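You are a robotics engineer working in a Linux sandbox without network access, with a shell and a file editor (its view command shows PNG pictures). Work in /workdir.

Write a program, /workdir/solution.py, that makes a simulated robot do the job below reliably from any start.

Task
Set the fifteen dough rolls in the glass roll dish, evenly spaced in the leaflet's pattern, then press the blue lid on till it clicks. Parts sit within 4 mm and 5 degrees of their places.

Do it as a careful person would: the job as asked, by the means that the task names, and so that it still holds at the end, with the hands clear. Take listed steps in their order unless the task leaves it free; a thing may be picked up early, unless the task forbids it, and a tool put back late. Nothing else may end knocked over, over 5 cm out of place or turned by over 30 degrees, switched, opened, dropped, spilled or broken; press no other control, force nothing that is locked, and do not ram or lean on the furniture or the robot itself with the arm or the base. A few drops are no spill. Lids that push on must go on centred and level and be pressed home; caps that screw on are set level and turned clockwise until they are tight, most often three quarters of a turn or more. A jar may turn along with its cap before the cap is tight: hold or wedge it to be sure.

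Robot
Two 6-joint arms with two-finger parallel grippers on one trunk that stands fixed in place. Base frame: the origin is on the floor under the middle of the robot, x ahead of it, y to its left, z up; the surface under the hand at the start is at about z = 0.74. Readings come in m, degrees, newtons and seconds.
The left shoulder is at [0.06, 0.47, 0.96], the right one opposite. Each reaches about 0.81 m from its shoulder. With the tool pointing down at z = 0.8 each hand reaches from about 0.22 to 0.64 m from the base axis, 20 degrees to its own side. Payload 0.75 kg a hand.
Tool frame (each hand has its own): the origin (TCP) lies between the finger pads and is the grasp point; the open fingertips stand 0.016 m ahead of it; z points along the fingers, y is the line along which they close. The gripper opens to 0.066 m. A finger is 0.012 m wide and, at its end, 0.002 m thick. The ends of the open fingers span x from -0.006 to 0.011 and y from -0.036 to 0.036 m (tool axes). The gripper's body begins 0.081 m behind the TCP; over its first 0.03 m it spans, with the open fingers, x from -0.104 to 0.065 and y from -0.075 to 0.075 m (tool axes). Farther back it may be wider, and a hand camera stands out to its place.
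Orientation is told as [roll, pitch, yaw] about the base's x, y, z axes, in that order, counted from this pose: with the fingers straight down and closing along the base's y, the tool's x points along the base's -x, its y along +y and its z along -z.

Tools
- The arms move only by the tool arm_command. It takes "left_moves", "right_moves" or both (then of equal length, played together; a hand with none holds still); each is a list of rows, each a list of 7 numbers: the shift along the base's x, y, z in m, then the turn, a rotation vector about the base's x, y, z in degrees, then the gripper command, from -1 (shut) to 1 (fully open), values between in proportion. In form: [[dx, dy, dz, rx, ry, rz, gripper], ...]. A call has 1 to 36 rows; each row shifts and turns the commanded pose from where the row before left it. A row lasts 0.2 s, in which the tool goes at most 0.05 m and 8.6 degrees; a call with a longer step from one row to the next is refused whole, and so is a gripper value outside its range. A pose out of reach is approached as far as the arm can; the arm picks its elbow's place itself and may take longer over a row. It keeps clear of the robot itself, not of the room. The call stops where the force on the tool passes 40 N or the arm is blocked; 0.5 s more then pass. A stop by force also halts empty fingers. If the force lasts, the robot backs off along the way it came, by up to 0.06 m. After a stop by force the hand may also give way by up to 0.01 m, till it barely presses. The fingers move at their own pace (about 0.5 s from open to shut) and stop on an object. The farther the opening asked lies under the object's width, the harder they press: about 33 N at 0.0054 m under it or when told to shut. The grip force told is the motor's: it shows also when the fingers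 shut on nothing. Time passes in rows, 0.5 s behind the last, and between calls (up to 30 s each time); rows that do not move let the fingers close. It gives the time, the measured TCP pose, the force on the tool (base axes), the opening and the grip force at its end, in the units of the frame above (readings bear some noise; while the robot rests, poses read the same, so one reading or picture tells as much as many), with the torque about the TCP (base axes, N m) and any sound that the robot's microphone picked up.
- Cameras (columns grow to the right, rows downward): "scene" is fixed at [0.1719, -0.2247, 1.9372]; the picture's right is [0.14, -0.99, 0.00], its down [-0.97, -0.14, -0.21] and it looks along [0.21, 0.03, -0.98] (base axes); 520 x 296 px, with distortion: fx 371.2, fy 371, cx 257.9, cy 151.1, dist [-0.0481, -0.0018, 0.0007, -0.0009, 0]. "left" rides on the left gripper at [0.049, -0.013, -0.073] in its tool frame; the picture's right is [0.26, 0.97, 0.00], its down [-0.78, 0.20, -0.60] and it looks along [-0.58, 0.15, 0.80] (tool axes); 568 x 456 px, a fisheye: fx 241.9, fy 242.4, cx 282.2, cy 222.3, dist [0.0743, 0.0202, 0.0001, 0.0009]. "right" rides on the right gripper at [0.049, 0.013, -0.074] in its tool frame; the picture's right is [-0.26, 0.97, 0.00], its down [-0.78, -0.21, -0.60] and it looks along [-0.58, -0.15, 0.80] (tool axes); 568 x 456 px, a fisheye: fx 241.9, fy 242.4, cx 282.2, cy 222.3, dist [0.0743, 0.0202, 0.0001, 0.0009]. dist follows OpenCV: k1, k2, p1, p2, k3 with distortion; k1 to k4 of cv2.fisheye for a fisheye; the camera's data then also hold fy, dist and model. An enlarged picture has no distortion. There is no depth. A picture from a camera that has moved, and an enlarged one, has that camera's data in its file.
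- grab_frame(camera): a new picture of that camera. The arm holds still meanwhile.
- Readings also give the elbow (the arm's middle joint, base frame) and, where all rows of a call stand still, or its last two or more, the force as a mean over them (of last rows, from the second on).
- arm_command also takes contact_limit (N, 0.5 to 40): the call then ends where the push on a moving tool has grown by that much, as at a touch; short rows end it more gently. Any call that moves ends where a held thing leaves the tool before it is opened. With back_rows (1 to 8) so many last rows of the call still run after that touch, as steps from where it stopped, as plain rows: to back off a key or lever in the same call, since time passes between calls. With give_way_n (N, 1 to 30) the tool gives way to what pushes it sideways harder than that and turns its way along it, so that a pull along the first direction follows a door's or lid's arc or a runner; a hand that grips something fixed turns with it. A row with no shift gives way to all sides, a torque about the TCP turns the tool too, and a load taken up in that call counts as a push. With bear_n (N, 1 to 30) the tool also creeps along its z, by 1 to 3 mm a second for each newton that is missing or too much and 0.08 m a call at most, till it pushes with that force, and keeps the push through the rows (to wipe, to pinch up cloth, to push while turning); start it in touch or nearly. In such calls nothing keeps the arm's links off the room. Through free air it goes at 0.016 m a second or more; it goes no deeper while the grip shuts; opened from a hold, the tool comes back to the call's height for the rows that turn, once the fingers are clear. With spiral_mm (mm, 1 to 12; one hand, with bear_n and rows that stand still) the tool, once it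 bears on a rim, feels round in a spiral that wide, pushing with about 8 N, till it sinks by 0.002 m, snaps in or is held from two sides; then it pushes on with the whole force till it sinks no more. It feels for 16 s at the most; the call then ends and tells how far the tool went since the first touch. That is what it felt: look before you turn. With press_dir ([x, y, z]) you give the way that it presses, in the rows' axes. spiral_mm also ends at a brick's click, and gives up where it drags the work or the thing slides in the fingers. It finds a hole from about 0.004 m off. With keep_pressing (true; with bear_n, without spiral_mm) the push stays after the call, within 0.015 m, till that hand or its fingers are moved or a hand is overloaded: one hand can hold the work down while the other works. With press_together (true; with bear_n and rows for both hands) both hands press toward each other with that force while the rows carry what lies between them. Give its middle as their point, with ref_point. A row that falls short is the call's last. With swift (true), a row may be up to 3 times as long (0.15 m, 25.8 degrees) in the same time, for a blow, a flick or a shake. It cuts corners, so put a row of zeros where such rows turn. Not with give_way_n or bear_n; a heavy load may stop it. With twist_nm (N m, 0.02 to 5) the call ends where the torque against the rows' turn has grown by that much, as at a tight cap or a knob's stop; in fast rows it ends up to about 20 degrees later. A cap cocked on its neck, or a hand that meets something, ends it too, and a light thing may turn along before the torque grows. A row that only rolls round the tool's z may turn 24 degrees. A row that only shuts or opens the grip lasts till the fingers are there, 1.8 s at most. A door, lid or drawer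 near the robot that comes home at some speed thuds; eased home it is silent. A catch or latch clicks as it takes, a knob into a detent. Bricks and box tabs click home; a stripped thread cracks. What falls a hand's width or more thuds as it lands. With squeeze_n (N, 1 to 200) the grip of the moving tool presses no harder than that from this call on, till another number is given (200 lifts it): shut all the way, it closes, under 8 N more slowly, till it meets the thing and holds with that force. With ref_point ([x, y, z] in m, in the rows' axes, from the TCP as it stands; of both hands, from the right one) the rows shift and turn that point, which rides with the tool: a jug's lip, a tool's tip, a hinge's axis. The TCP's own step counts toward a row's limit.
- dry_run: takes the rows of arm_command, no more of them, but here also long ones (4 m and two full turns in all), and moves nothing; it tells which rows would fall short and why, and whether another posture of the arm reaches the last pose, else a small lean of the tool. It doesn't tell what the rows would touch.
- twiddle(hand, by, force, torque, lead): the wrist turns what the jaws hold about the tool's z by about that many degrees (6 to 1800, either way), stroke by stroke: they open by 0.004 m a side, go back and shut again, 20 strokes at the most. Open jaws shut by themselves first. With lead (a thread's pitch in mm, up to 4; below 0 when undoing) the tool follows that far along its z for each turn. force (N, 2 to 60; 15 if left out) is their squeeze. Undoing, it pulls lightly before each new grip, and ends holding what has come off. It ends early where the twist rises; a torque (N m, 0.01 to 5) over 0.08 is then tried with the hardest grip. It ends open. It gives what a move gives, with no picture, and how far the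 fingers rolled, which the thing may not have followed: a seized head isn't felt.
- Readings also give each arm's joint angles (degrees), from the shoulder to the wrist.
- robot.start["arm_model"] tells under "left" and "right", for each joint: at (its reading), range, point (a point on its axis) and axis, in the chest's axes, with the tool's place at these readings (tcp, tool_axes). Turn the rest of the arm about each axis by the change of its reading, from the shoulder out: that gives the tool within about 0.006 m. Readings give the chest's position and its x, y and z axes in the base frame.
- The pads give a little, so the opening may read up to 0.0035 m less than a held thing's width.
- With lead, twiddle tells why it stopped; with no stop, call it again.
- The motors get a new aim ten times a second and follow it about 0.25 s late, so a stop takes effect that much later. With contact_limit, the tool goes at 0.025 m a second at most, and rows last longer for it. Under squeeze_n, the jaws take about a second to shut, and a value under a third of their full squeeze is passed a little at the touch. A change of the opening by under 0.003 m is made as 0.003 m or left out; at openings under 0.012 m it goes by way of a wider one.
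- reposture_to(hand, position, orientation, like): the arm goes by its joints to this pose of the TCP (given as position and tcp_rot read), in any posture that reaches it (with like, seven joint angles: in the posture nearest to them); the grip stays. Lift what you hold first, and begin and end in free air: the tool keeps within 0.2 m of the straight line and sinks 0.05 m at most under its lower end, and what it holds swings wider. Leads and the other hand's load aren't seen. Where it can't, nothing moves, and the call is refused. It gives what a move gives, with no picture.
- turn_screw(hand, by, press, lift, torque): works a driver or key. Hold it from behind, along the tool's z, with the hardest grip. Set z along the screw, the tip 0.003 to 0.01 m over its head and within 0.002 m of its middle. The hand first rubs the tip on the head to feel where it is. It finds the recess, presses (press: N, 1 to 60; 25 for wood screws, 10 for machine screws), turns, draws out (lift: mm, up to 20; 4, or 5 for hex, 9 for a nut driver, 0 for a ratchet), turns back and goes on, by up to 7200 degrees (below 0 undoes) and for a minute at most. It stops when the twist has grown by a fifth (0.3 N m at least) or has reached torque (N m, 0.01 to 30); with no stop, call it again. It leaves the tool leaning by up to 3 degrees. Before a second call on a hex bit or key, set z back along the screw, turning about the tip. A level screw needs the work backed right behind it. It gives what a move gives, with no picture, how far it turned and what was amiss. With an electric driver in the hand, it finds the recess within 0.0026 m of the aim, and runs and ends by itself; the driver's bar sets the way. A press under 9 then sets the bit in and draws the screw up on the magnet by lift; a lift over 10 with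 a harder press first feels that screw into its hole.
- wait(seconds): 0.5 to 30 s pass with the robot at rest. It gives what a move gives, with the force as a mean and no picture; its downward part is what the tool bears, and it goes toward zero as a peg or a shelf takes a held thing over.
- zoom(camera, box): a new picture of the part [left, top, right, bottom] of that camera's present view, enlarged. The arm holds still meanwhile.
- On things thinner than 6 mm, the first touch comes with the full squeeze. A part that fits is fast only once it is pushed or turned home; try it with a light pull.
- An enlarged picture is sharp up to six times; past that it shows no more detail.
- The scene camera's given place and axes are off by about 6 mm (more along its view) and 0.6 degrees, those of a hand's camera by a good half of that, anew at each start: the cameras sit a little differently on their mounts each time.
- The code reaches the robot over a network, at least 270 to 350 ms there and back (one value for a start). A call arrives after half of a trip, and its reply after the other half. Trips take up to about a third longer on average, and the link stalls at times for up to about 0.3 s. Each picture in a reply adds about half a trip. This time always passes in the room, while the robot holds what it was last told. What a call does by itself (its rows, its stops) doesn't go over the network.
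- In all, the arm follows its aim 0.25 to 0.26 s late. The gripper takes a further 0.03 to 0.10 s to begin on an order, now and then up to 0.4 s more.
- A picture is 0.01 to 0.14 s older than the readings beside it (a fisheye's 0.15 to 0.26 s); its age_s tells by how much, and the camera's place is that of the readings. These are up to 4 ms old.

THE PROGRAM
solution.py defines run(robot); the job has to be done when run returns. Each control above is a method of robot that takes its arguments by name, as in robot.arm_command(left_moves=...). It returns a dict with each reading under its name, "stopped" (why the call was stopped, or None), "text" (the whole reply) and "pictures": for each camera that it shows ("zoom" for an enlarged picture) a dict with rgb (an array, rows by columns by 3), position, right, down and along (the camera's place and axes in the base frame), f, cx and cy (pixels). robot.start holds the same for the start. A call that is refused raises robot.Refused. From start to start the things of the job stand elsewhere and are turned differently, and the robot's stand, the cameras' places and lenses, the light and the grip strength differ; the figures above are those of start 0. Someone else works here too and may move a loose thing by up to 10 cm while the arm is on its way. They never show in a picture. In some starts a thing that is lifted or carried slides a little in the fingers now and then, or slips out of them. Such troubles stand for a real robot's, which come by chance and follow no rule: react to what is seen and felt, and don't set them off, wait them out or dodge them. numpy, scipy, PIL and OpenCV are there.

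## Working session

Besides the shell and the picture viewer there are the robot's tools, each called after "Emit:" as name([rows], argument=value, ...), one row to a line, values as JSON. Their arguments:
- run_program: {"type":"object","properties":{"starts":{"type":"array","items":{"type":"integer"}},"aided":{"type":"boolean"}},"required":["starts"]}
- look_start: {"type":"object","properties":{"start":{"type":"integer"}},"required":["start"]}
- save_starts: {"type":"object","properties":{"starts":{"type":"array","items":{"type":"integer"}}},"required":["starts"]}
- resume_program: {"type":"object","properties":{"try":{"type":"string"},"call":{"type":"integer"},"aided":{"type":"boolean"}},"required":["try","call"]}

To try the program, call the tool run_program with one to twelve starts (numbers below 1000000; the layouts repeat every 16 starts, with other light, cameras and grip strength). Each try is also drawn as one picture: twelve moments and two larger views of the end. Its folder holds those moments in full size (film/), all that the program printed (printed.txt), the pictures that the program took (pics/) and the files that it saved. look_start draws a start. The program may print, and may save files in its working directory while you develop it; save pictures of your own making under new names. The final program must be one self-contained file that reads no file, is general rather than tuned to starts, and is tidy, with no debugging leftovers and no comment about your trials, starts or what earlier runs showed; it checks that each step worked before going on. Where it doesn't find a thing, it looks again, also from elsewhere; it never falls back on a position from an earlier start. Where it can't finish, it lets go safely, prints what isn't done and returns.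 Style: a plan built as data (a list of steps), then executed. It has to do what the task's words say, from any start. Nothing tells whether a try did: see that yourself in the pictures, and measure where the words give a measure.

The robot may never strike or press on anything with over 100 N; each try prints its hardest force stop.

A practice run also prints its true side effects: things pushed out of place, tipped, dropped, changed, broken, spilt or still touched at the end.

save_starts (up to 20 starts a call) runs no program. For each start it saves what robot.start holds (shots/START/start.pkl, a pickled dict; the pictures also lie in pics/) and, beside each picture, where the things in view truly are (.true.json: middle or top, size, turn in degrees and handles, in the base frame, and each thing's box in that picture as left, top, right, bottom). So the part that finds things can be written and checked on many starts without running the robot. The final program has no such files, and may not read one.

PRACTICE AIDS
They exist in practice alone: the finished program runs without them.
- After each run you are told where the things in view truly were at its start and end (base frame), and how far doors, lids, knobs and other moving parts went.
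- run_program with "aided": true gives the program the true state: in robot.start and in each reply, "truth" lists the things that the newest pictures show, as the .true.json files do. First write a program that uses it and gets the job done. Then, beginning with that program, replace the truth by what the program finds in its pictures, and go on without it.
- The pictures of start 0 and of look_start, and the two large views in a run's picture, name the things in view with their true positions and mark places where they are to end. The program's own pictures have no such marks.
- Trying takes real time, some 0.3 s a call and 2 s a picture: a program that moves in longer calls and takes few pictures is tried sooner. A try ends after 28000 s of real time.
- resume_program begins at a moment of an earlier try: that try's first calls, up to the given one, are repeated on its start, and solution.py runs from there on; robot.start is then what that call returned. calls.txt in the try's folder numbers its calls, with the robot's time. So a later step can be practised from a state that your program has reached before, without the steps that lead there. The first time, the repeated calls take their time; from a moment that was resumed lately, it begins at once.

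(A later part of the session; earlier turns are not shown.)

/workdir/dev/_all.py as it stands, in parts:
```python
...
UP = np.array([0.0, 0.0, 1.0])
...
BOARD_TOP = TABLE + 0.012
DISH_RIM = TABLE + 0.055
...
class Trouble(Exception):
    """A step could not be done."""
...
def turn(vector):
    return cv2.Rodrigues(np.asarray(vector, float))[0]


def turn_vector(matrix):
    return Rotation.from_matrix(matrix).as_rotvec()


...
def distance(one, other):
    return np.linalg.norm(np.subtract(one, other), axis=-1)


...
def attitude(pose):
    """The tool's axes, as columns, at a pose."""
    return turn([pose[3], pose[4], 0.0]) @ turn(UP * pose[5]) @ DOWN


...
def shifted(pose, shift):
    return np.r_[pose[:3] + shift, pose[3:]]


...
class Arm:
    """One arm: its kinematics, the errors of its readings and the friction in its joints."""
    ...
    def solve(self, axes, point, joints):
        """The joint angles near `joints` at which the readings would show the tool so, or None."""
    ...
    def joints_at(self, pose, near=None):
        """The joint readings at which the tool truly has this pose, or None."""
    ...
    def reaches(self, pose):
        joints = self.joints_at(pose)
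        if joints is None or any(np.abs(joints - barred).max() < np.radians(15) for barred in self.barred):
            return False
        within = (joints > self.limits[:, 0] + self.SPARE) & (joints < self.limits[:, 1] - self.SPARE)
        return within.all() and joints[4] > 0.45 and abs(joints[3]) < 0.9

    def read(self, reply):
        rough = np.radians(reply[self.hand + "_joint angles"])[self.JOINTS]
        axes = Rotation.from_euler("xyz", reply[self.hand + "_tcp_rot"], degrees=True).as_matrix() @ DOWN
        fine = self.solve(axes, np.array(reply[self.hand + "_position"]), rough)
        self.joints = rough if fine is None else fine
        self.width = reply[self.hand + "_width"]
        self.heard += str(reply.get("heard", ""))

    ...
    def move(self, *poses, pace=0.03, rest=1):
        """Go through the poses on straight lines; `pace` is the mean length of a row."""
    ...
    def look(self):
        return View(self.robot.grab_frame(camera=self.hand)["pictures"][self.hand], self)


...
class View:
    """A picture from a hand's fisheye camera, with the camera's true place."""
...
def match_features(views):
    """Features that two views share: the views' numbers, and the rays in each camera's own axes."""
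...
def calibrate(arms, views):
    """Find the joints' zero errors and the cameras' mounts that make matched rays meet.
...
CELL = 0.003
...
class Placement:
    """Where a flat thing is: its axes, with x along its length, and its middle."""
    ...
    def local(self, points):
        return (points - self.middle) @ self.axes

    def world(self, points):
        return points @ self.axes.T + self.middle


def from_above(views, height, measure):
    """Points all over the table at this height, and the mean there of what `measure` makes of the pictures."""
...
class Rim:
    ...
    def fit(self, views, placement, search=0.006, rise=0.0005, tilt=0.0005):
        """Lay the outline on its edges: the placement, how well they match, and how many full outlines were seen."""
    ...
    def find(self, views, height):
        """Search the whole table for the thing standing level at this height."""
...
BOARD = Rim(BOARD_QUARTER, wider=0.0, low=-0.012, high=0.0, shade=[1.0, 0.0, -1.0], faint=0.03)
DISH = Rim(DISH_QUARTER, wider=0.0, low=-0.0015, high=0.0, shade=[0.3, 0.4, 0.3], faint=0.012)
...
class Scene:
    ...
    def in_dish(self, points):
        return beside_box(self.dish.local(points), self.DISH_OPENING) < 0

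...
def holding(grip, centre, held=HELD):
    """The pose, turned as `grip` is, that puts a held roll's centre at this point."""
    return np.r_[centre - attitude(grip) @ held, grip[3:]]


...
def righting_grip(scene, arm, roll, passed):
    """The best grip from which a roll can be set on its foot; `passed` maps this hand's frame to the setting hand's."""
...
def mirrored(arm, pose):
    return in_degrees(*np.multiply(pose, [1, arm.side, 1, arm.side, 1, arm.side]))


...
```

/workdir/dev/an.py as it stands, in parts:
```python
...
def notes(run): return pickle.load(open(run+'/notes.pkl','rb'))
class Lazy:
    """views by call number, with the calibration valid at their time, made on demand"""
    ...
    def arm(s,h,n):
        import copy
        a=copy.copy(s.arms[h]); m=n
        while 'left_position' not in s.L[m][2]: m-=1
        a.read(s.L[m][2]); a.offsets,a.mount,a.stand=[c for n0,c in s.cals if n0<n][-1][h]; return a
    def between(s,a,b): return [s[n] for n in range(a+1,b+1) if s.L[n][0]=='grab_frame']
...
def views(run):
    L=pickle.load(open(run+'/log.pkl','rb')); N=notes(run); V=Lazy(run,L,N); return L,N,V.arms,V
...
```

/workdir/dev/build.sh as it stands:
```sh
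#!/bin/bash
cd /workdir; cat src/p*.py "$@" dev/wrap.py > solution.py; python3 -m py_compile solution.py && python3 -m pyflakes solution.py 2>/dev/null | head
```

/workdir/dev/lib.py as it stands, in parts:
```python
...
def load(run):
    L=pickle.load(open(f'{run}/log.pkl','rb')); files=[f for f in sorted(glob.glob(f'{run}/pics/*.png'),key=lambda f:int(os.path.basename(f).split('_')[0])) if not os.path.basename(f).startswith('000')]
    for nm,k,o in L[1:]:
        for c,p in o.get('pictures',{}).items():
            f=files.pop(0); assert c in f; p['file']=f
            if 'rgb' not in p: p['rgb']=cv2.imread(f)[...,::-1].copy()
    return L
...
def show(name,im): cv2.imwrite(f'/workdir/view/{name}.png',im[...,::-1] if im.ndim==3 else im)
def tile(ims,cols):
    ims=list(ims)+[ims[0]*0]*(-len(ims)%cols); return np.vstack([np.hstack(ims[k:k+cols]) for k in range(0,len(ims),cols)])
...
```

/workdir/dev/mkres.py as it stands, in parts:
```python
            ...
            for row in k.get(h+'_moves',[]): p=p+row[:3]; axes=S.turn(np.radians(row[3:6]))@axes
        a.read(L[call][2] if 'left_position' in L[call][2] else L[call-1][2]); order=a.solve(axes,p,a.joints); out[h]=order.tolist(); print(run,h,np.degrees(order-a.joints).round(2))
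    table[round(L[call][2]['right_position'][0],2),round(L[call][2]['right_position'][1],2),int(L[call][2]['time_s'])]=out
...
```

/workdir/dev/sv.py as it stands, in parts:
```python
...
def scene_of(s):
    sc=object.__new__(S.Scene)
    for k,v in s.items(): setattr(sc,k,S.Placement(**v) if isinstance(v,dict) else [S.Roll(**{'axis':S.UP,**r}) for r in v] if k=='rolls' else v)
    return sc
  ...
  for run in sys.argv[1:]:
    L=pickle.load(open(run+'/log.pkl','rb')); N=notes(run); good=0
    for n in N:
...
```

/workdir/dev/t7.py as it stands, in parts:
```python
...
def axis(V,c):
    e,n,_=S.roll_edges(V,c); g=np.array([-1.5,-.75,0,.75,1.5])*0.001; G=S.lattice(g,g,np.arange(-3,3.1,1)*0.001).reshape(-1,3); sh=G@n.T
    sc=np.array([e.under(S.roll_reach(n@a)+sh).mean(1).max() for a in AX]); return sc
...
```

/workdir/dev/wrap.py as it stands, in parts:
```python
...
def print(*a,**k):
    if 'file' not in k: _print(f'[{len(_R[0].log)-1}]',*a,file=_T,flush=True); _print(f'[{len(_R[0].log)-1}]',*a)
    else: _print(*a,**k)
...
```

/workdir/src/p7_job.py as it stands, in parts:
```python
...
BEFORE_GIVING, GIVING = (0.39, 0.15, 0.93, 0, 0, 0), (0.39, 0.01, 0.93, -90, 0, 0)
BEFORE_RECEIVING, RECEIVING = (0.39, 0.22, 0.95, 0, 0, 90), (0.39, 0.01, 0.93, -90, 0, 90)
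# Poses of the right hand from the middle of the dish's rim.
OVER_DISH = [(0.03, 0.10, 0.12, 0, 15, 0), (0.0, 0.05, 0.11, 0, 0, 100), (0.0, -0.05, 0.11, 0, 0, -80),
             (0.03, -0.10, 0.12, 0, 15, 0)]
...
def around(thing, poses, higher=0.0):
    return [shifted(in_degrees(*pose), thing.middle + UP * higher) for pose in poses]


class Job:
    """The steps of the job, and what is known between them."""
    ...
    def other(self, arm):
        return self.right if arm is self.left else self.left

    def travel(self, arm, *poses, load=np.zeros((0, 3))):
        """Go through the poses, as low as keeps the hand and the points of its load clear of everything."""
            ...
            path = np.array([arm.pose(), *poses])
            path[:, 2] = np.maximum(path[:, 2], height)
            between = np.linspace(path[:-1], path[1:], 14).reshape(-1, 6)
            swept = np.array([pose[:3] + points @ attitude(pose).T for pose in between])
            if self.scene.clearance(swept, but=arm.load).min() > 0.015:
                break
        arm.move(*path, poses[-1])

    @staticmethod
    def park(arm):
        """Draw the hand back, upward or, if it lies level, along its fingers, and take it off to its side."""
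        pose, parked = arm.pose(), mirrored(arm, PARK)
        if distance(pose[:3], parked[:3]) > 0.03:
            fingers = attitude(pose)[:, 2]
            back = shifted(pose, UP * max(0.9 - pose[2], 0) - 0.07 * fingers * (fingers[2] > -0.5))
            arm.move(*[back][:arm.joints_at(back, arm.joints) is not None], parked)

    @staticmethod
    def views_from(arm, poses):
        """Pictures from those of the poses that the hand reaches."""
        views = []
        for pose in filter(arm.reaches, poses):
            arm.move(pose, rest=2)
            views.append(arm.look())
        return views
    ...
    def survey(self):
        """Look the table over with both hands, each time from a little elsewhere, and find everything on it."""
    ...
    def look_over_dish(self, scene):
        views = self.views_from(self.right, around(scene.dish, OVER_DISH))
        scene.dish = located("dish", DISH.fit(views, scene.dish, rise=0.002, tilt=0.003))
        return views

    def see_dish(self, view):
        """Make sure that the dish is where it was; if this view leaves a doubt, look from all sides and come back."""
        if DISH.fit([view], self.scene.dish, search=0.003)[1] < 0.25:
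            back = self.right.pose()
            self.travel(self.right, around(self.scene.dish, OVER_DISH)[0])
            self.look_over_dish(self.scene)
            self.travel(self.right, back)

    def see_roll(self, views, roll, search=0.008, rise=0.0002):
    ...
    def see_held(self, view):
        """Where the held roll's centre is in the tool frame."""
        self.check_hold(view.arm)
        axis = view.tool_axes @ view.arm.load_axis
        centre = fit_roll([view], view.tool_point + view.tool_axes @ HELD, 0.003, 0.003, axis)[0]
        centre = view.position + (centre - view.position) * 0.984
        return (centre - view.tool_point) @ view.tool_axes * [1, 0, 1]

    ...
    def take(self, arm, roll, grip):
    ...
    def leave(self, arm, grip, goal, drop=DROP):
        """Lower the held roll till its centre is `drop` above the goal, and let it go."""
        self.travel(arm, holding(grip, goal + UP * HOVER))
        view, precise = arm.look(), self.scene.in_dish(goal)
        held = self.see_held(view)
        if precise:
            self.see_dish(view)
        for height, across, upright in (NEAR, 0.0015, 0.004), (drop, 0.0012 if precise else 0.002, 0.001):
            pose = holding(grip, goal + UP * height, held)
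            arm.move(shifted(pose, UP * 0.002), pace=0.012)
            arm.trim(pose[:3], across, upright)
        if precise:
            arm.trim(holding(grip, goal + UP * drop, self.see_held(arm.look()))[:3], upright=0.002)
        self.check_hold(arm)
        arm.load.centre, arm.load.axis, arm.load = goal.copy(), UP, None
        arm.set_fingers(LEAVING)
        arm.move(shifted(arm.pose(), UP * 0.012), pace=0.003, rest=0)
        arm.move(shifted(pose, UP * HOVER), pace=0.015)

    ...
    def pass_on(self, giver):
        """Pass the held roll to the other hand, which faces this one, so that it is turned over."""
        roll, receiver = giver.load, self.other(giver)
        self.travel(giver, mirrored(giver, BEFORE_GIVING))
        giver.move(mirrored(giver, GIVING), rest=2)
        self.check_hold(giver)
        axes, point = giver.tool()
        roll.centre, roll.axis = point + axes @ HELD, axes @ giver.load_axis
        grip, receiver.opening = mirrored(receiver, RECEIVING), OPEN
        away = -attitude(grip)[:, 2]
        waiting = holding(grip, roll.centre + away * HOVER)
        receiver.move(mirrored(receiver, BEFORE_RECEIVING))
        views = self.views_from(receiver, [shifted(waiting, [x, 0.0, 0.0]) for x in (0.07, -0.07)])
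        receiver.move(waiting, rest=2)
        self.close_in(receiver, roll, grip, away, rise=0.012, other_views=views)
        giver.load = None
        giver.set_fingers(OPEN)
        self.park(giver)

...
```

View /workdir/view/a.png

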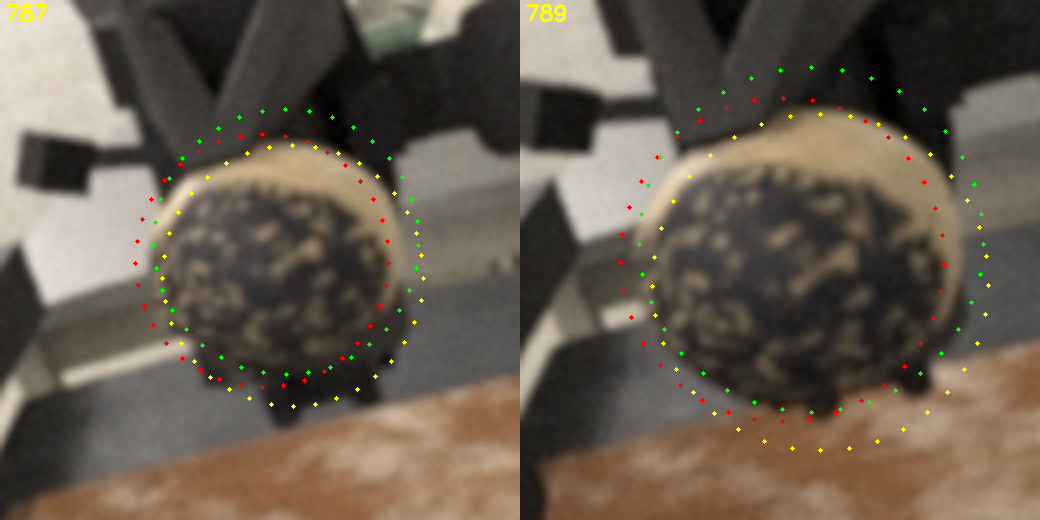

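```bash
cd /workdir && cat > dev/q1.py <<'EOF'
import sys; sys.path.insert(0,'dev')
from sv import *
L,N,arms,V=views('runs/016_start110')
for h in 'left','right':
    a=V.arm(h,100); grip=S.mirrored(a,S.RECEIVING); away=-S.attitude(grip)[:,2]; w=S.holding(grip,np.array([.39,0,.93])+away*S.HOVER)
    print(h,np.degrees(a.limits).round().tolist())
    for d in ([0,0,0],[.07,0,0],[-.07,0,0],[0,0,-.06],[0.06,0,-.05],[-0.06,0,-.05]):
        j=a.joints_at(S.shifted(w,d),a.joints_at(S.mirrored(a,S.BEFORE_RECEIVING))); print(d,None if j is None else np.degrees(j).round(),a.reaches(S.shifted(w,d)))
run='runs/016_start101'; L=pickle.load(open(run+'/log.pkl','rb')); N=notes(run)
rb=types.SimpleNamespace(start=L[0][2]); arms={h:S.Arm(rb,h) for h in('left','right')}; files=Lazy(run,L,N).files; W=[]
for n in range(1,46):
    o=L[n][2]
    if 'left_position' in o:
        for a in arms.values(): a.read(o)
    else:
        c=L[n][1]['camera']; p=dict(o['pictures'][c]); p['rgb']=cv2.imread(files[n,c])[...,::-1].copy(); W.append(S.View(p,arms[c]))
S.calibrate(list(arms.values()),W); P,m,o=S.DISH.find(W,S.DISH_RIM); print(P.middle,np.degrees(P.yaw),m,o)
T=S.Placement(S.turn(S.UP*np.radians(91)),np.array([.408,-.213,S.DISH_RIM])); P2,m,o=S.DISH.fit(W,T,0.012,rise=0.002,tilt=0.003); print(P2.middle,np.degrees(P2.yaw),m,o)
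ground,d=S.from_above(W,S.DISH_RIM,lambda tone:np.tanh((tone@S.DISH.shade-cv2.GaussianBlur(tone@S.DISH.shade,(0,0),4))/S.DISH.faint/3))
im=cv2.cvtColor(np.clip(128+d*250,0,255).astype(np.uint8),cv2.COLOR_GRAY2RGB); im=cv2.resize(im,None,fx=3,fy=3)
for Q,col in (P,(255,0,0)),(P2,(0,255,0)):
    for p in Q.world(S.DISH.points[::4]): cv2.circle(im,(int((p[1]+1.1)/.001+1),int((p[0]-.05)/.001+1)),2,col,-1)
show('a',im)
EOF
timeout 300 python3 dev/q1.py
```

```text
left [[-175.0, 175.0], [-104.0, 70.0], [2.0, 178.0], [-175.0, 175.0], [-105.0, 126.0], [-175.0, 175.0]]
[0, 0, 0] [ 28.  32. 115. 115.  71.  29.] False
[0.07, 0, 0] [ 24.  39.  99. 109.  70.  38.] False
[-0.07, 0, 0] [ 34.  26. 129. 122.  72.  20.] False
[0, 0, -0.06] [ 28.  42. 113. 116.  74.  22.] False
[0.06, 0, -0.05] [ 24.  46. 100. 111.  72.  31.] False
[-0.06, 0, -0.05] [ 33.  37. 125. 122.  76.  15.] False
right [[-175.0, 175.0], [-104.0, 70.0], [2.0, 178.0], [-175.0, 175.0], [-105.0, 126.0], [-175.0, 175.0]]
[0, 0, 0] [ 28.  33. 114. 113.  74.  29.] False
[0.07, 0, 0] [ 24.  40.  98. 107.  73.  38.] False
[-0.07, 0, 0] [ 34.  27. 128. 120.  75.  20.] False
[0, 0, -0.06] [ 28.  43. 112. 115.  77.  22.] False
[0.06, 0, -0.05] [ 25.  47.  99. 109.  75.  31.] False
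[-0.06, 0, -0.05] [ 33.  38. 124. 120.  79.  15.] False
[0.3068 0.2741 0.7949] 91.05527425402825 0.12677970309558914 4.8875
[ 0.4061 -0.2129  0.7896] 90.46973933901148 0.36586232372193017 6.30625
```

View /workdir/view/a.png

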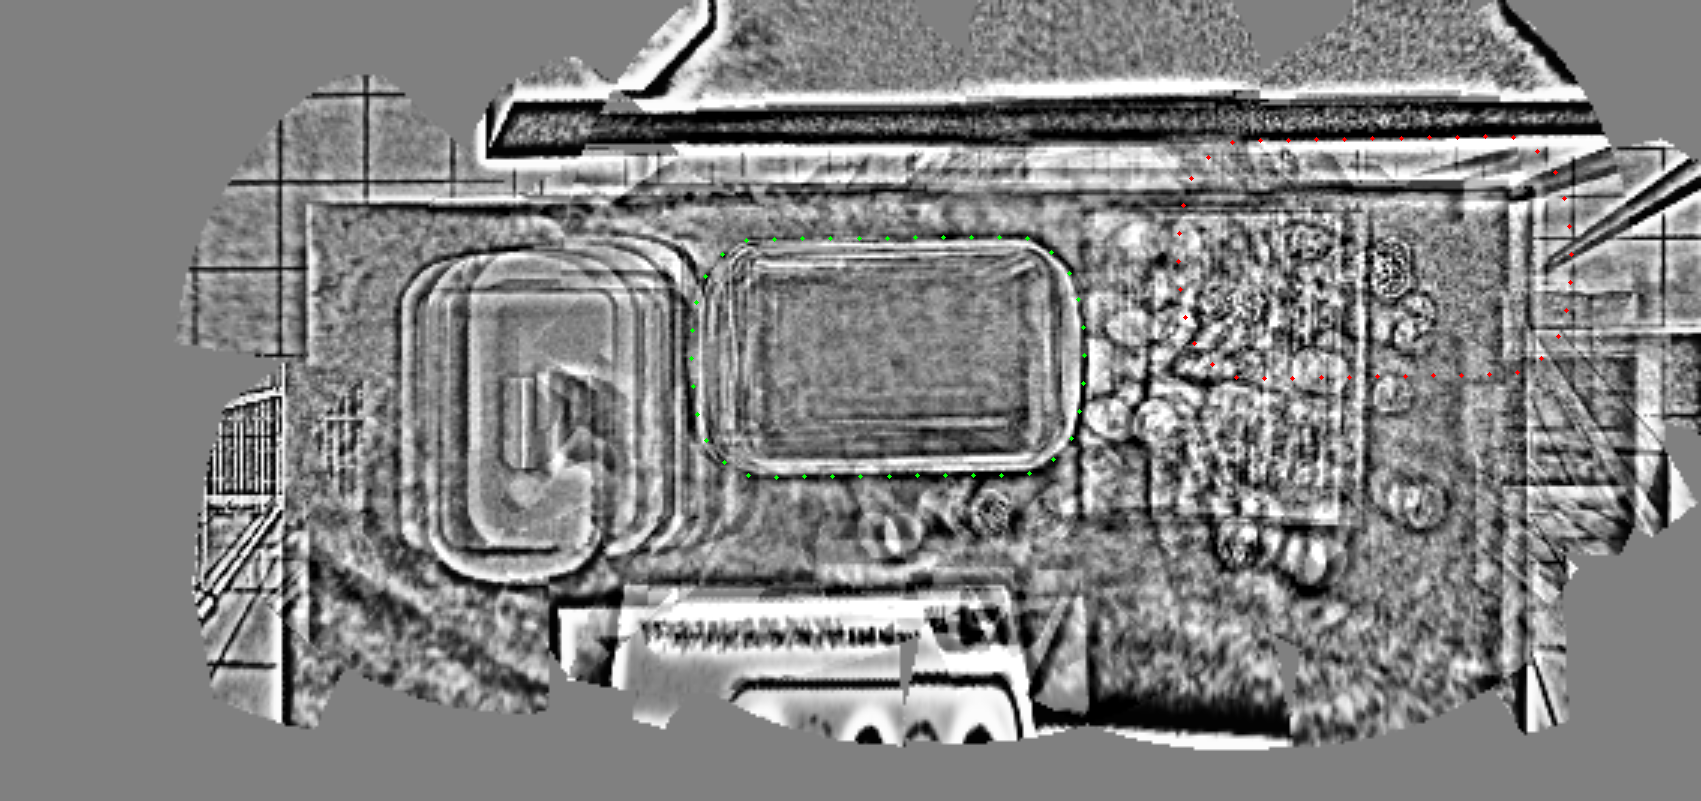

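```bash
cd /workdir && cat > dev/q2.py <<'EOF'
import sys; sys.path.insert(0,'dev')
from sv import *
from S import *
def peaks(self,views,height,count=4):
    def sharpened(tone):
        shade = tone @ self.shade
        return np.tanh((shade - cv2.GaussianBlur(shade, (0, 0), 4)) / self.faint / 3)
    (ground, detail), finds = from_above(views, height, sharpened), []
    yaws=np.radians(np.arange(0, 180, 2)); M=[]
    for yaw in yaws:
        axes, stencil = turn(UP * yaw), np.zeros((151, 151), np.float32)
        for sign in (1, -1):
            cells = np.round((self.points - sign * CELL * self.normals) @ axes.T / CELL).astype(int) + 75
            np.add.at(stencil, (cells[:, 0], cells[:, 1]), sign)
        M.append(cv2.filter2D(detail, -1, stencil, borderType=cv2.BORDER_CONSTANT))
    M=np.array(M); best,which=M.max(0),M.argmax(0); out=[]
    for _ in range(count):
        k=np.unravel_index(best.argmax(),best.shape); out.append((best[k],Placement(turn(UP*yaws[which[k]]),ground[k]))); best=np.where(distance(ground,ground[k])<0.15,-9,best)
    return out
for run in sys.argv[1:]:
    L,N,arms,V=views(run)
    for n in [n for n in N if n['name']=='survey' and 'trouble' not in n][:2]:
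        W=V.between(n['n0'],n['n1'])[:-4]; sc=scene_of(n['scene']); s=''
        for rim,h,T in (DISH,DISH_RIM,sc.dish),(BOARD,BOARD_TOP,sc.board):
            s+=' |'
            for v,P in peaks(rim,W,h,2):
                F,m,o=rim.fit(W,P,rise=0.002,tilt=0.003); s+=' %3.0f m%.2f %s'%(v,m,'dz%.1f'%(1000*(F.middle[2]-T.middle[2])) if distance(F.middle,T.middle)<.02 else 'x')
        print(run[5:],n['n0'],s,flush=True)
EOF
(timeout 560 python3 dev/q2.py runs/016_* > /tmp/d1.txt 2>&1 &) ; timeout 560 python3 dev/q2.py runs/012_* > /tmp/d2.txt 2>&1; sleep 15; cat /tmp/d1.txt /tmp/d2.txt
```

```text
016_start100 0  | 107 m0.55 dz0.3  57 m0.19 x |  88 m0.61 dz0.0  31 m0.08 x
016_start100 110  | 108 m0.54 dz0.1  59 m0.28 x |  87 m0.65 dz0.0  29 m0.37 x
016_start101 45  |  71 m0.55 dz1.1  48 m0.14 x |  98 m0.64 dz0.0  41 m0.33 x
016_start101 131  | 112 m0.56 dz0.3  55 m0.14 x |  98 m0.66 dz0.0  38 m0.34 x
016_start102 0  | 174 m0.70 dz0.3  56 m0.20 x |  96 m0.62 dz0.0  34 m0.31 x
016_start102 175  | 166 m0.64 dz0.2  57 m0.15 x |  94 m0.62 dz0.0  40 m0.74 x
016_start103 0  | 124 m0.60 dz0.5  53 m0.24 x |  92 m0.65 dz0.0  35 m0.48 x
016_start103 114  | 125 m0.59 dz0.3  55 m0.13 x |  90 m0.65 dz0.0  36 m0.43 x
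016_start104 0  | 179 m0.72 dz0.0  59 m0.24 x |  90 m0.68 dz0.0  30 m0.41 x
016_start104 101  | 174 m0.71 dz0.0  58 m0.23 x |  94 m0.71 dz0.0  32 m0.42 x
016_start105 0  | 106 m0.60 dz0.8  61 m0.15 x | 111 m0.64 dz0.0  39 m0.35 x
016_start105 144  | 121 m0.62 dz0.8  57 m0.15 x | 109 m0.65 dz0.0  44 m0.32 x
016_start107 0  | 161 m0.68 dz0.2  56 m0.23 x |  96 m0.58 dz0.0  38 m0.56 x
016_start107 147  | 150 m0.65 dz0.1  53 m0.10 x |  85 m0.55 dz0.0  38 m0.65 x
016_start109 0  | 142 m0.69 dz0.1  62 m0.17 x |  73 m0.54 dz0.0  39 m0.20 x
016_start109 149  | 145 m0.63 dz0.3  64 m0.21 x |  73 m0.54 dz0.0  40 m0.26 x
016_start110 0  | 172 m0.69 dz0.2  60 m0.28 x |  96 m0.63 dz0.0  38 m0.31 x
016_start110 159  | 158 m0.62 dz0.0  57 m0.19 x |  96 m0.63 dz0.0  39 m0.34 x
016_start111 0  | 137 m0.65 dz0.3  55 m0.13 x |  87 m0.61 dz0.0  35 m0.31 x
016_start111 234  | 155 m0.65 dz0.3  55 m0.15 x |  90 m0.62 dz0.0  45 m0.31 x
016_start97 0  | 150 m0.73 dz0.5  56 m0.16 x |  83 m0.64 dz0.0  35 m0.37 x
016_start97 191  | 166 m0.71 dz0.4  60 m0.17 x |  98 m0.65 dz0.0  38 m0.36 x
016_start98 0  | 161 m0.70 dz0.5  52 m0.22 x |  79 m0.68 dz0.0  26 m0.42 x
016_start98 105  | 155 m0.72 dz0.2  47 m0.22 x |  80 m0.69 dz0.0  25 m0.41 x
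012_start48 0  | 165 m0.71 dz0.2  48 m0.30 x |  88 m0.58 dz0.0  36 m0.40 x
012_start48 160  | 157 m0.69 dz0.3  53 m0.27 x |  94 m0.60 dz0.0  40 m0.38 x
012_start49 0  | 180 m0.74 dz0.5  58 m0.29 x |  92 m0.64 dz0.0  38 m0.35 x
012_start49 530  | 167 m0.68 dz0.1  58 m0.16 x | 109 m0.71 dz0.0  43 m0.37 x
012_start51 0  | 152 m0.67 dz0.4  58 m0.28 x |  81 m0.65 dz0.0  38 m0.49 x
012_start51 576  | 130 m0.63 dz0.5  62 m0.25 x |  95 m0.69 dz0.0  38 m0.12 x
012_start55 0  | 156 m0.70 dz0.4  62 m0.27 x |  91 m0.66 dz0.0  36 m0.11 x
012_start55 124  | 153 m0.68 dz0.3  59 m0.31 x |  97 m0.68 dz0.0  38 m0.41 x
012_start58 0  | 155 m0.67 dz0.1  53 m0.27 x |  96 m0.57 dz0.0  33 m0.39 x
012_start58 76  | 138 m0.65 dz0.1  59 m0.16 x |  91 m0.59 dz0.0  40 m0.33 x
012_start59 0  | 138 m0.60 dz0.5  59 m0.14 x |  91 m0.59 dz0.0  35 m0.33 x
012_start59 77  | 113 m0.53 dz0.4  59 m0.16 x |  98 m0.61 dz0.0  38 m0.33 x
012_start60 0  | 116 m0.62 dz0.0  63 m0.12 x | 115 m0.63 dz0.0  46 m0.34 x
012_start61 0  | 156 m0.71 dz0.2  60 m0.18 x |  67 m0.54 dz0.0  39 m0.30 x
012_start61 181  | 177 m0.67 dz0.2  64 m0.21 x |  72 m0.53 dz0.0  40 m0.26 x
012_start63 0  | 137 m0.63 dz0.4  54 m0.12 x |  88 m0.64 dz0.0  43 m0.34 x
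012_start66 0  | 165 m0.70 dz0.3  59 m0.23 x |  78 m0.69 dz0.0  34 m0.17 x
012_start68 0  | 144 m0.65 dz0.7  59 m0.27 x |  73 m0.62 dz0.0  30 m0.16 x
012_start70 0  | 176 m0.69 dz0.3  55 m0.20 x |  91 m0.59 dz0.0  36 m0.30 x
```

```bash
cd /workdir && cat >> dev/q1.py <<'EOF'
for h in 'left','right':
    print(h,'first',np.degrees(arms[h].offsets).round(1),(arms[h].mount*1000).round(1),np.degrees(S.turn_vector(arms[h].stand[0])).round(2),mm(arms[h].stand[1]))
    for n in N:
        if n['name']=='survey' and 'cal' in n and 'trouble' not in n: o,m,s=n['cal'][h]; print(h,n['n0'],np.degrees(o).round(1),(m*1000).round(1),np.degrees(S.turn_vector(s[0])).round(2),mm(s[1]),mm(n['scene']['dish']['middle']))
print(len(S.match_features(W)[0]))
show('a',tile([W[k].rgb for k in (0,4,5,9,13,14)],3))
EOF
timeout 300 python3 dev/q1.py | tail -20
```

```text
[ 0.4061 -0.2129  0.7896] 90.46973933901148 0.36586232372193017 6.30625
left first [ 0.1  0.3 -0.1 -0.4  0.1 -1.3] [ 2.7 -2.9  9.5 -5.2  1.4  6. ] [ 1.13 -0.05  0.  ] 0.7 14.9 -2.1
left 45 [-0.   0.4 -0.1 -0.5  0.1 -1.3] [ 3.  -2.5  9.6 -5.2  1.3  6.4] [ 0.96 -0.04  0.  ] 0.5 12.5 -0.2 408.6 -210.6 787.4
left 131 [-0.   0.2  0.1 -0.4  0.1 -1.3] [ 1.4 -2.7  9.6 -5.4  1.1  5.9] [-0.17 -0.29  0.  ] 3.9 -2.2 0.1 408.4 -210.7 794.8
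left 205 [ 0.   0.2  0.1 -0.5 -0.  -1.3] [ 2.7 -3.4  9.9 -5.   1.5  6.6] [ 0.02 -0.28  0.  ] 3.6 0.3 0.7 408.3 -211.6 794.2
left 382 [ 0.   0.3  0.1 -0.5 -0.  -1.3] [ 2.3 -3.6  9.7 -4.9  1.3  6.5] [ 0.02 -0.38  0.  ] 5.0 0.3 0.8 408.2 -211.3 794.1
left 486 [ 0.1  0.2  0.1 -0.4  0.  -1.3] [ 1.6 -3.2  9.4 -5.1  1.2  6.7] [-0.09 -0.34  0.  ] 4.4 -1.1 0.8 408.2 -211.2 794.5
left 852 [ 0.   0.1  0.1 -0.4  0.1 -1.3] [ 2.3 -2.7  9.8 -5.2  1.3  6.2] [ 0.02 -0.28  0.  ] 3.7 0.3 -0.5 408.1 -210.9 793.5
left 982 [ 0.1  0.3  0.1 -0.5  0.  -1.3] [ 1.9 -3.6  9.6 -4.9  1.3  6.5] [ 0.21 -0.2   0.  ] 2.6 2.7 0.9 408.1 -211.0 792.9
left 1141 [ 0.1  0.3  0.1 -0.4  0.1 -1.3] [ 1.3 -3.3  9.6 -5.   1.   6.3] [-0.   -0.21  0.  ] 2.8 -0.0 1.0 407.9 -211.3 793.7
right first [-1.5  0.2  0.1  4.6 -0.2 -1.2] [ 1.4 -4.7 -9.5  0.3  1.6  1.4] [ 1.13 -0.05  0.  ] 0.7 14.9 -2.1
right 45 [-1.6  0.2 -0.   4.7 -0.1 -1.2] [ 2.1 -3.4 -9.6 -0.   1.9  1.9] [ 0.96 -0.04  0.  ] 0.5 12.5 -0.2 408.6 -210.6 787.4
right 131 [-1.5  0.2  0.   4.6 -0.1 -1.3] [ 2.1 -4.2 -9.9  0.1  2.2  1.6] [-0.17 -0.29  0.  ] 3.9 -2.2 0.1 408.4 -210.7 794.8
right 205 [-1.6  0.1  0.2  4.6 -0.2 -1.3] [ 1.9 -3.8 -9.9 -0.2  1.8  1.2] [ 0.02 -0.28  0.  ] 3.6 0.3 0.7 408.3 -211.6 794.2
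right 382 [-1.6  0.4 -0.   4.6 -0.1 -1.3] [ 1.7 -4.4 -9.8  0.1  1.9  1.2] [ 0.02 -0.38  0.  ] 5.0 0.3 0.8 408.2 -211.3 794.1
right 486 [-1.5  0.3  0.1  4.6 -0.2 -1.3] [  1.4  -3.7 -10.2   0.2   1.9   1.4] [-0.09 -0.34  0.  ] 4.4 -1.1 0.8 408.2 -211.2 794.5
right 852 [-1.6  0.1  0.1  4.7 -0.1 -1.3] [  1.5  -4.8 -10.    0.6   2.    1.2] [ 0.02 -0.28  0.  ] 3.7 0.3 -0.5 408.1 -210.9 793.5
right 982 [-1.5  0.3  0.   4.6 -0.1 -1.3] [ 1.5 -3.9 -9.8  0.2  1.8  0.9] [ 0.21 -0.2   0.  ] 2.6 2.7 0.9 408.1 -211.0 792.9
right 1141 [-1.5  0.3  0.   4.6 -0.1 -1.3] [ 1.6 -4.6 -9.7  0.3  2.   0.8] [-0.   -0.21  0.  ] 2.8 -0.0 1.0 407.9 -211.3 793.7
2436
```

View /workdir/view/a.png

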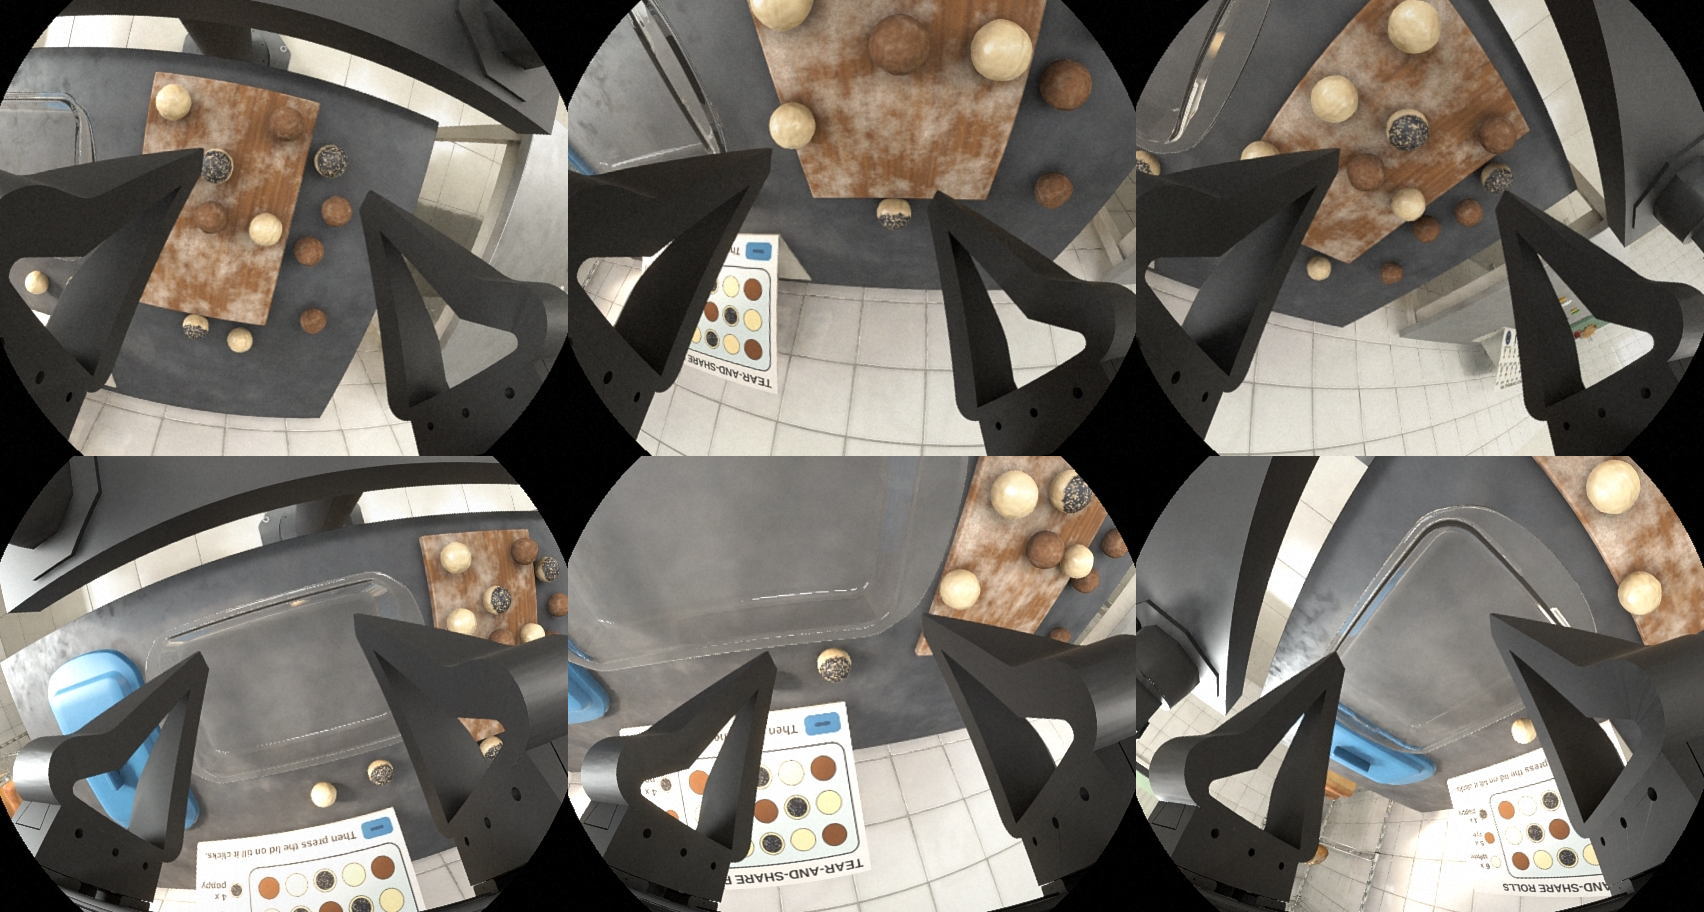

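```bash
cd /workdir && cat > dev/lv.py <<'EOF'
# cache the unlevelled points of each survey
import sys; sys.path.insert(0,'dev')
from sv import *
out={}; keep=[]; _lev=S.levelling
def lev(p): keep.append(p); return _lev(p)
S.levelling=lev
for run in sys.argv[2:]:
    L=pickle.load(open(run+'/log.pkl','rb')); N=notes(run); files=Lazy(run,L,N).files
    for sv_ in [n for n in N if n['name']=='survey'][:3]:
        rb=types.SimpleNamespace(start=L[0][2]); arms={h:S.Arm(rb,h) for h in('left','right')}; W=[]
        for n in range(sv_['n0']+1,sv_['n1']+1):
            o=L[n][2]
            if 'left_position' in o:
                for a in arms.values(): a.read(o)
            elif len(W)<21:
                c=L[n][1]['camera']; p=dict(o['pictures'][c]); p['rgb']=cv2.imread(files[n,c])[...,::-1].copy(); W.append(S.View(p,arms[c]))
        S.calibrate(list(arms.values()),W); dish=None
        if 'trouble' not in sv_: R,t=sv_['cal']['left'][2]; dish=(sv_['scene']['dish']['middle']-t)@R
        out[run[5:],sv_['n0']]=keep[-1],dish
    pickle.dump(out,open(sys.argv[1],'wb'))
EOF
(timeout 560 python3 dev/lv.py dev/lv1.pkl runs/016_start101 runs/016_start1{00,02,03,04,05,07,09,10,11} > /tmp/d1.txt 2>&1 &) ; timeout 560 python3 dev/lv.py dev/lv2.pkl runs/012_* runs/016_start9* > /tmp/d2.txt 2>&1; sleep 10; cat /tmp/d1.txt /tmp/d2.txt; ls -la dev/lv*.pkl
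```

```text
-rw-r--r-- 1 agent agent 1182637 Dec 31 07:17 dev/lv1.pkl
-rw-r--r-- 1 agent agent 1227328 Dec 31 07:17 dev/lv2.pkl
```

```bash
cd /workdir && cat > dev/lw.py <<'EOF'
import sys; sys.path.insert(0,'dev')
from sv import *
from S import *
D={**pickle.load(open('dev/lv1.pkl','rb')),**pickle.load(open('dev/lv2.pkl','rb'))}
def lev(points,radius):
    points = points[np.abs(points[:, 2] - BOARD_TOP) < 0.02]
    middle = np.median(points, axis=0); points=points[distance(points,middle)<radius]; middle = np.median(points, axis=0)
    terms, heights = np.c_[points[:, :2] - middle[:2], np.ones(len(points))], points[:, 2] - middle[2]
    plane = np.zeros(3)
    for scale in np.geomspace(0.005, 0.0015, 15):
        weights = np.exp(-((heights - terms @ plane) / scale) ** 2 / 2)
        plane = np.linalg.solve(terms.T * weights @ terms, terms.T @ (weights * heights))
    rotation = turn([-plane[1], plane[0], 0.0])
    return rotation, np.r_[middle[:2], BOARD_TOP] - rotation @ (middle + UP * plane[2]),len(points)
E=[]
for k,(P,dish) in sorted(D.items()):
    s=''; e=[]
    for r in 9,0.25,0.18:
        R,t,n=lev(P,r); z=np.nan if dish is None else 1000*((R@dish+t)[2]-.795); e.append(z); s+=' | n%4d tilt %5.2f %5.2f dz %5.1f'%(n,*np.degrees(turn_vector(R))[:2],z)
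    E.append(e)
    if not np.nanmax(np.abs(e+[0]))<2.0 or dish is None: print(k,s)
print(len(E),np.sqrt(np.nanmean(np.square(E),0)),np.nanmax(np.abs(E),0))
P=D['016_start101',0][0]; P=P[np.abs(P[:,2]-BOARD_TOP)<0.02]; im=np.full((500,1500,3),255,np.uint8)
for p in P: cv2.circle(im,(int(1000*(p[1]+1)),int(250-1e4*(p[2]-BOARD_TOP))),2,(0,0,200),-1)
show('a',im)
EOF
timeout 100 python3 dev/lw.py
```

```text
('012_start60', 0)  | n1290 tilt -0.43  0.23 dz   2.7 | n1017 tilt -0.48  0.24 dz   3.0 | n 784 tilt -0.49  0.22 dz   3.0
('016_start101', 0)  | n 695 tilt  1.13 -0.05 dz   nan | n 409 tilt -0.12 -0.34 dz   nan | n 306 tilt -0.13 -0.91 dz   nan
('016_start101', 45)  | n 817 tilt  0.99 -0.02 dz  -7.6 | n 429 tilt -0.13 -0.41 dz   0.1 | n 317 tilt -0.11 -0.50 dz  -0.4
('016_start105', 0)  | n1018 tilt  0.21  0.07 dz  -2.7 | n 925 tilt  0.16  0.05 dz  -2.4 | n 791 tilt  0.20  0.05 dz  -2.7
('016_start97', 0)  | n 903 tilt  0.07  0.26 dz  -2.7 | n 790 tilt -0.20  0.14 dz  -0.9 | n 706 tilt -0.27  0.11 dz  -0.5
('016_start98', 0)  | n1135 tilt  0.22  0.12 dz  -2.0 | n 947 tilt  0.18  0.10 dz  -1.8 | n 786 tilt  0.15  0.10 dz  -1.6
('016_start98', 262)  | n2089 tilt  0.31  0.12 dz  -2.5 | n1900 tilt  0.29  0.11 dz  -2.4 | n1748 tilt  0.31  0.02 dz  -2.4
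56 [1.6354 1.1258 1.1551] [7.6044 2.9752 3.0169]
```

View /workdir/view/a.png

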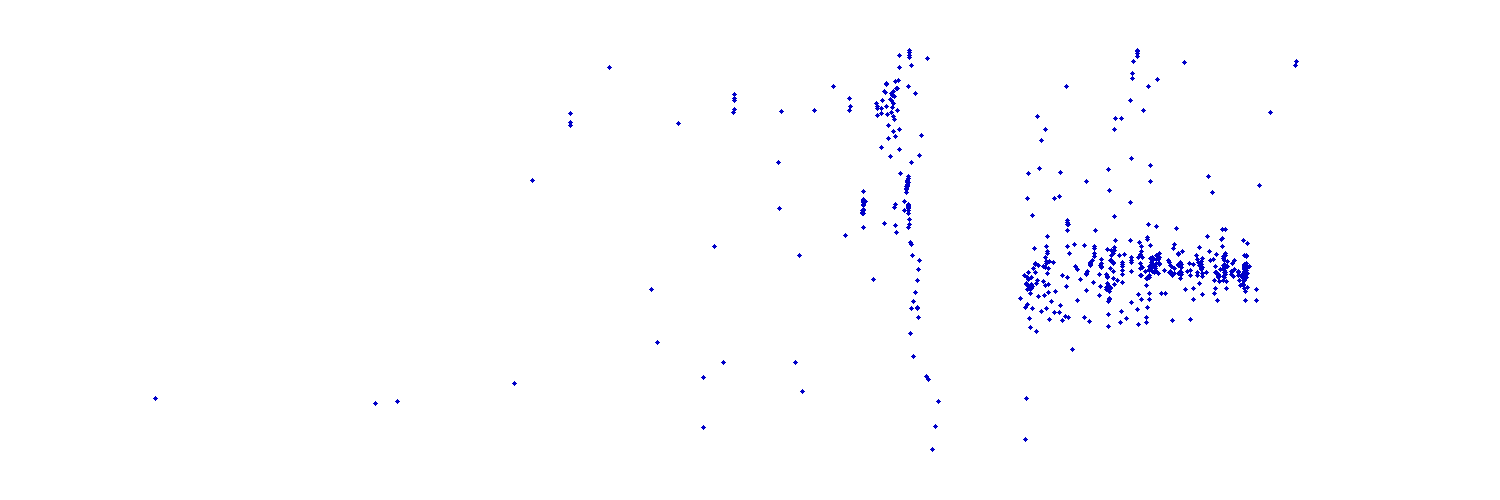

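```bash
cd /workdir && python3 - <<'EOF'
p='src/p2_view.py'; s=open(p).read()
old='''    points = points[np.abs(points[:, 2] - BOARD_TOP) < 0.02]
    if len(points) < 100:
        raise Trouble("too little of the board was seen to level the arms on it")
    middle = np.median(points, axis=0)
'''
new='''    points = points[np.abs(points[:, 2] - BOARD_TOP) < 0.02]
    if len(points) < 100:
        raise Trouble("too little of the board was seen to level the arms on it")
    middle = np.median(points, axis=0)
    points = points[distance(points, middle) < 0.22]
'''
assert old in s; open(p,'w').write(s.replace(old,new))
p='src/p7_job.py'; s=open(p).read()
old='''    @staticmethod
    def views_from(arm, poses):
        """Pictures from those of the poses that the hand reaches."""
        views = []
        for pose in filter(arm.reaches, poses):
            arm.move(pose, rest=2)
            views.append(arm.look())
        return views
'''
new='''    @staticmethod
    def view_from(arm, pose):
        arm.move(pose, rest=2)
        return arm.look()

    def views_from(self, arm, poses):
        """Pictures from those of the poses that the hand reaches."""
        return [self.view_from(arm, pose) for pose in poses if arm.reaches(pose)]
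'''
assert old in s; s=s.replace(old,new)
old="views = self.views_from(receiver, [shifted(waiting, [x, 0.0, 0.0]) for x in (0.07, -0.07)])"
new="views = [self.view_from(receiver, shifted(waiting, shift)) for shift in SIDE_STEPS]"
assert old in s; s=s.replace(old,new)
s=s.replace('''# Poses of the right hand from the middle''','''SIDE_STEPS = [(0.09, 0.0, 0.0), (-0.07, 0.0, 0.0)]  # for the receiving hand to judge how far off a roll is
# Poses of the right hand from the middle''')
old='''    def see_dish(self, view):
        """Make sure that the dish is where it was; if this view leaves a doubt, look from all sides and come back."""
        if DISH.fit([view], self.scene.dish, search=0.003)[1] < 0.25:
            back = self.right.pose()
            self.travel(self.right, around(self.scene.dish, OVER_DISH)[0])
            self.look_over_dish(self.scene)
            self.travel(self.right, back)
'''
new='''    def see_dish(self, view, goal):
        """Say where a goal in the dish is now. If this view leaves a doubt, look from all sides and come back."""
        scene, before, back = self.scene, self.scene.dish, self.right.pose()
        if DISH.fit([view], before, search=0.003)[1] < 0.25:
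            inside = [roll for roll in scene.rolls if scene.in_dish(roll.centre)]
            self.travel(self.right, around(before, OVER_DISH)[0])
            self.look_over_dish(scene)
            for roll in inside:
                roll.centre = scene.dish.world(before.local(roll.centre))
            self.travel(self.right, back)
        return scene.dish.world(before.local(goal))
'''
assert old in s; s=s.replace(old,new)
old="            self.see_dish(view)\n"; new="            goal = self.see_dish(view, goal)\n"
assert old in s; s=s.replace(old,new)
open(p,'w').write(s)
EOF
cat > dev/hand.py <<'EOF'

# ---- development only: pass one poppy roll to and fro, then stop
def run(robot):
    job=Job(robot); job.survey(); sc=job.scene
    roll=min((r for r in sc.rolls if r.kind=='poppy'),key=lambda r:(r.axis[2]>0,-r.centre[1])); arm=job.left
    passed=attitude(mirrored(job.right,RECEIVING)).T@attitude(mirrored(arm,GIVING))
    job.take(arm,roll,righting_grip(sc,arm,roll,passed if roll.axis[2]<0.3 else np.eye(3)).pose)
    for k in range(6):
        if k: arm.move(mirrored(arm,BEFORE_RECEIVING))
        job.pass_on(arm); arm=job.other(arm)
        print('held',(1000*job.see_held(arm.look())).round(1),'width',arm.width,'axis',arm.load_axis.round(2))
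EOF
dev/build.sh dev/hand.py
```

```text
(no output)
```

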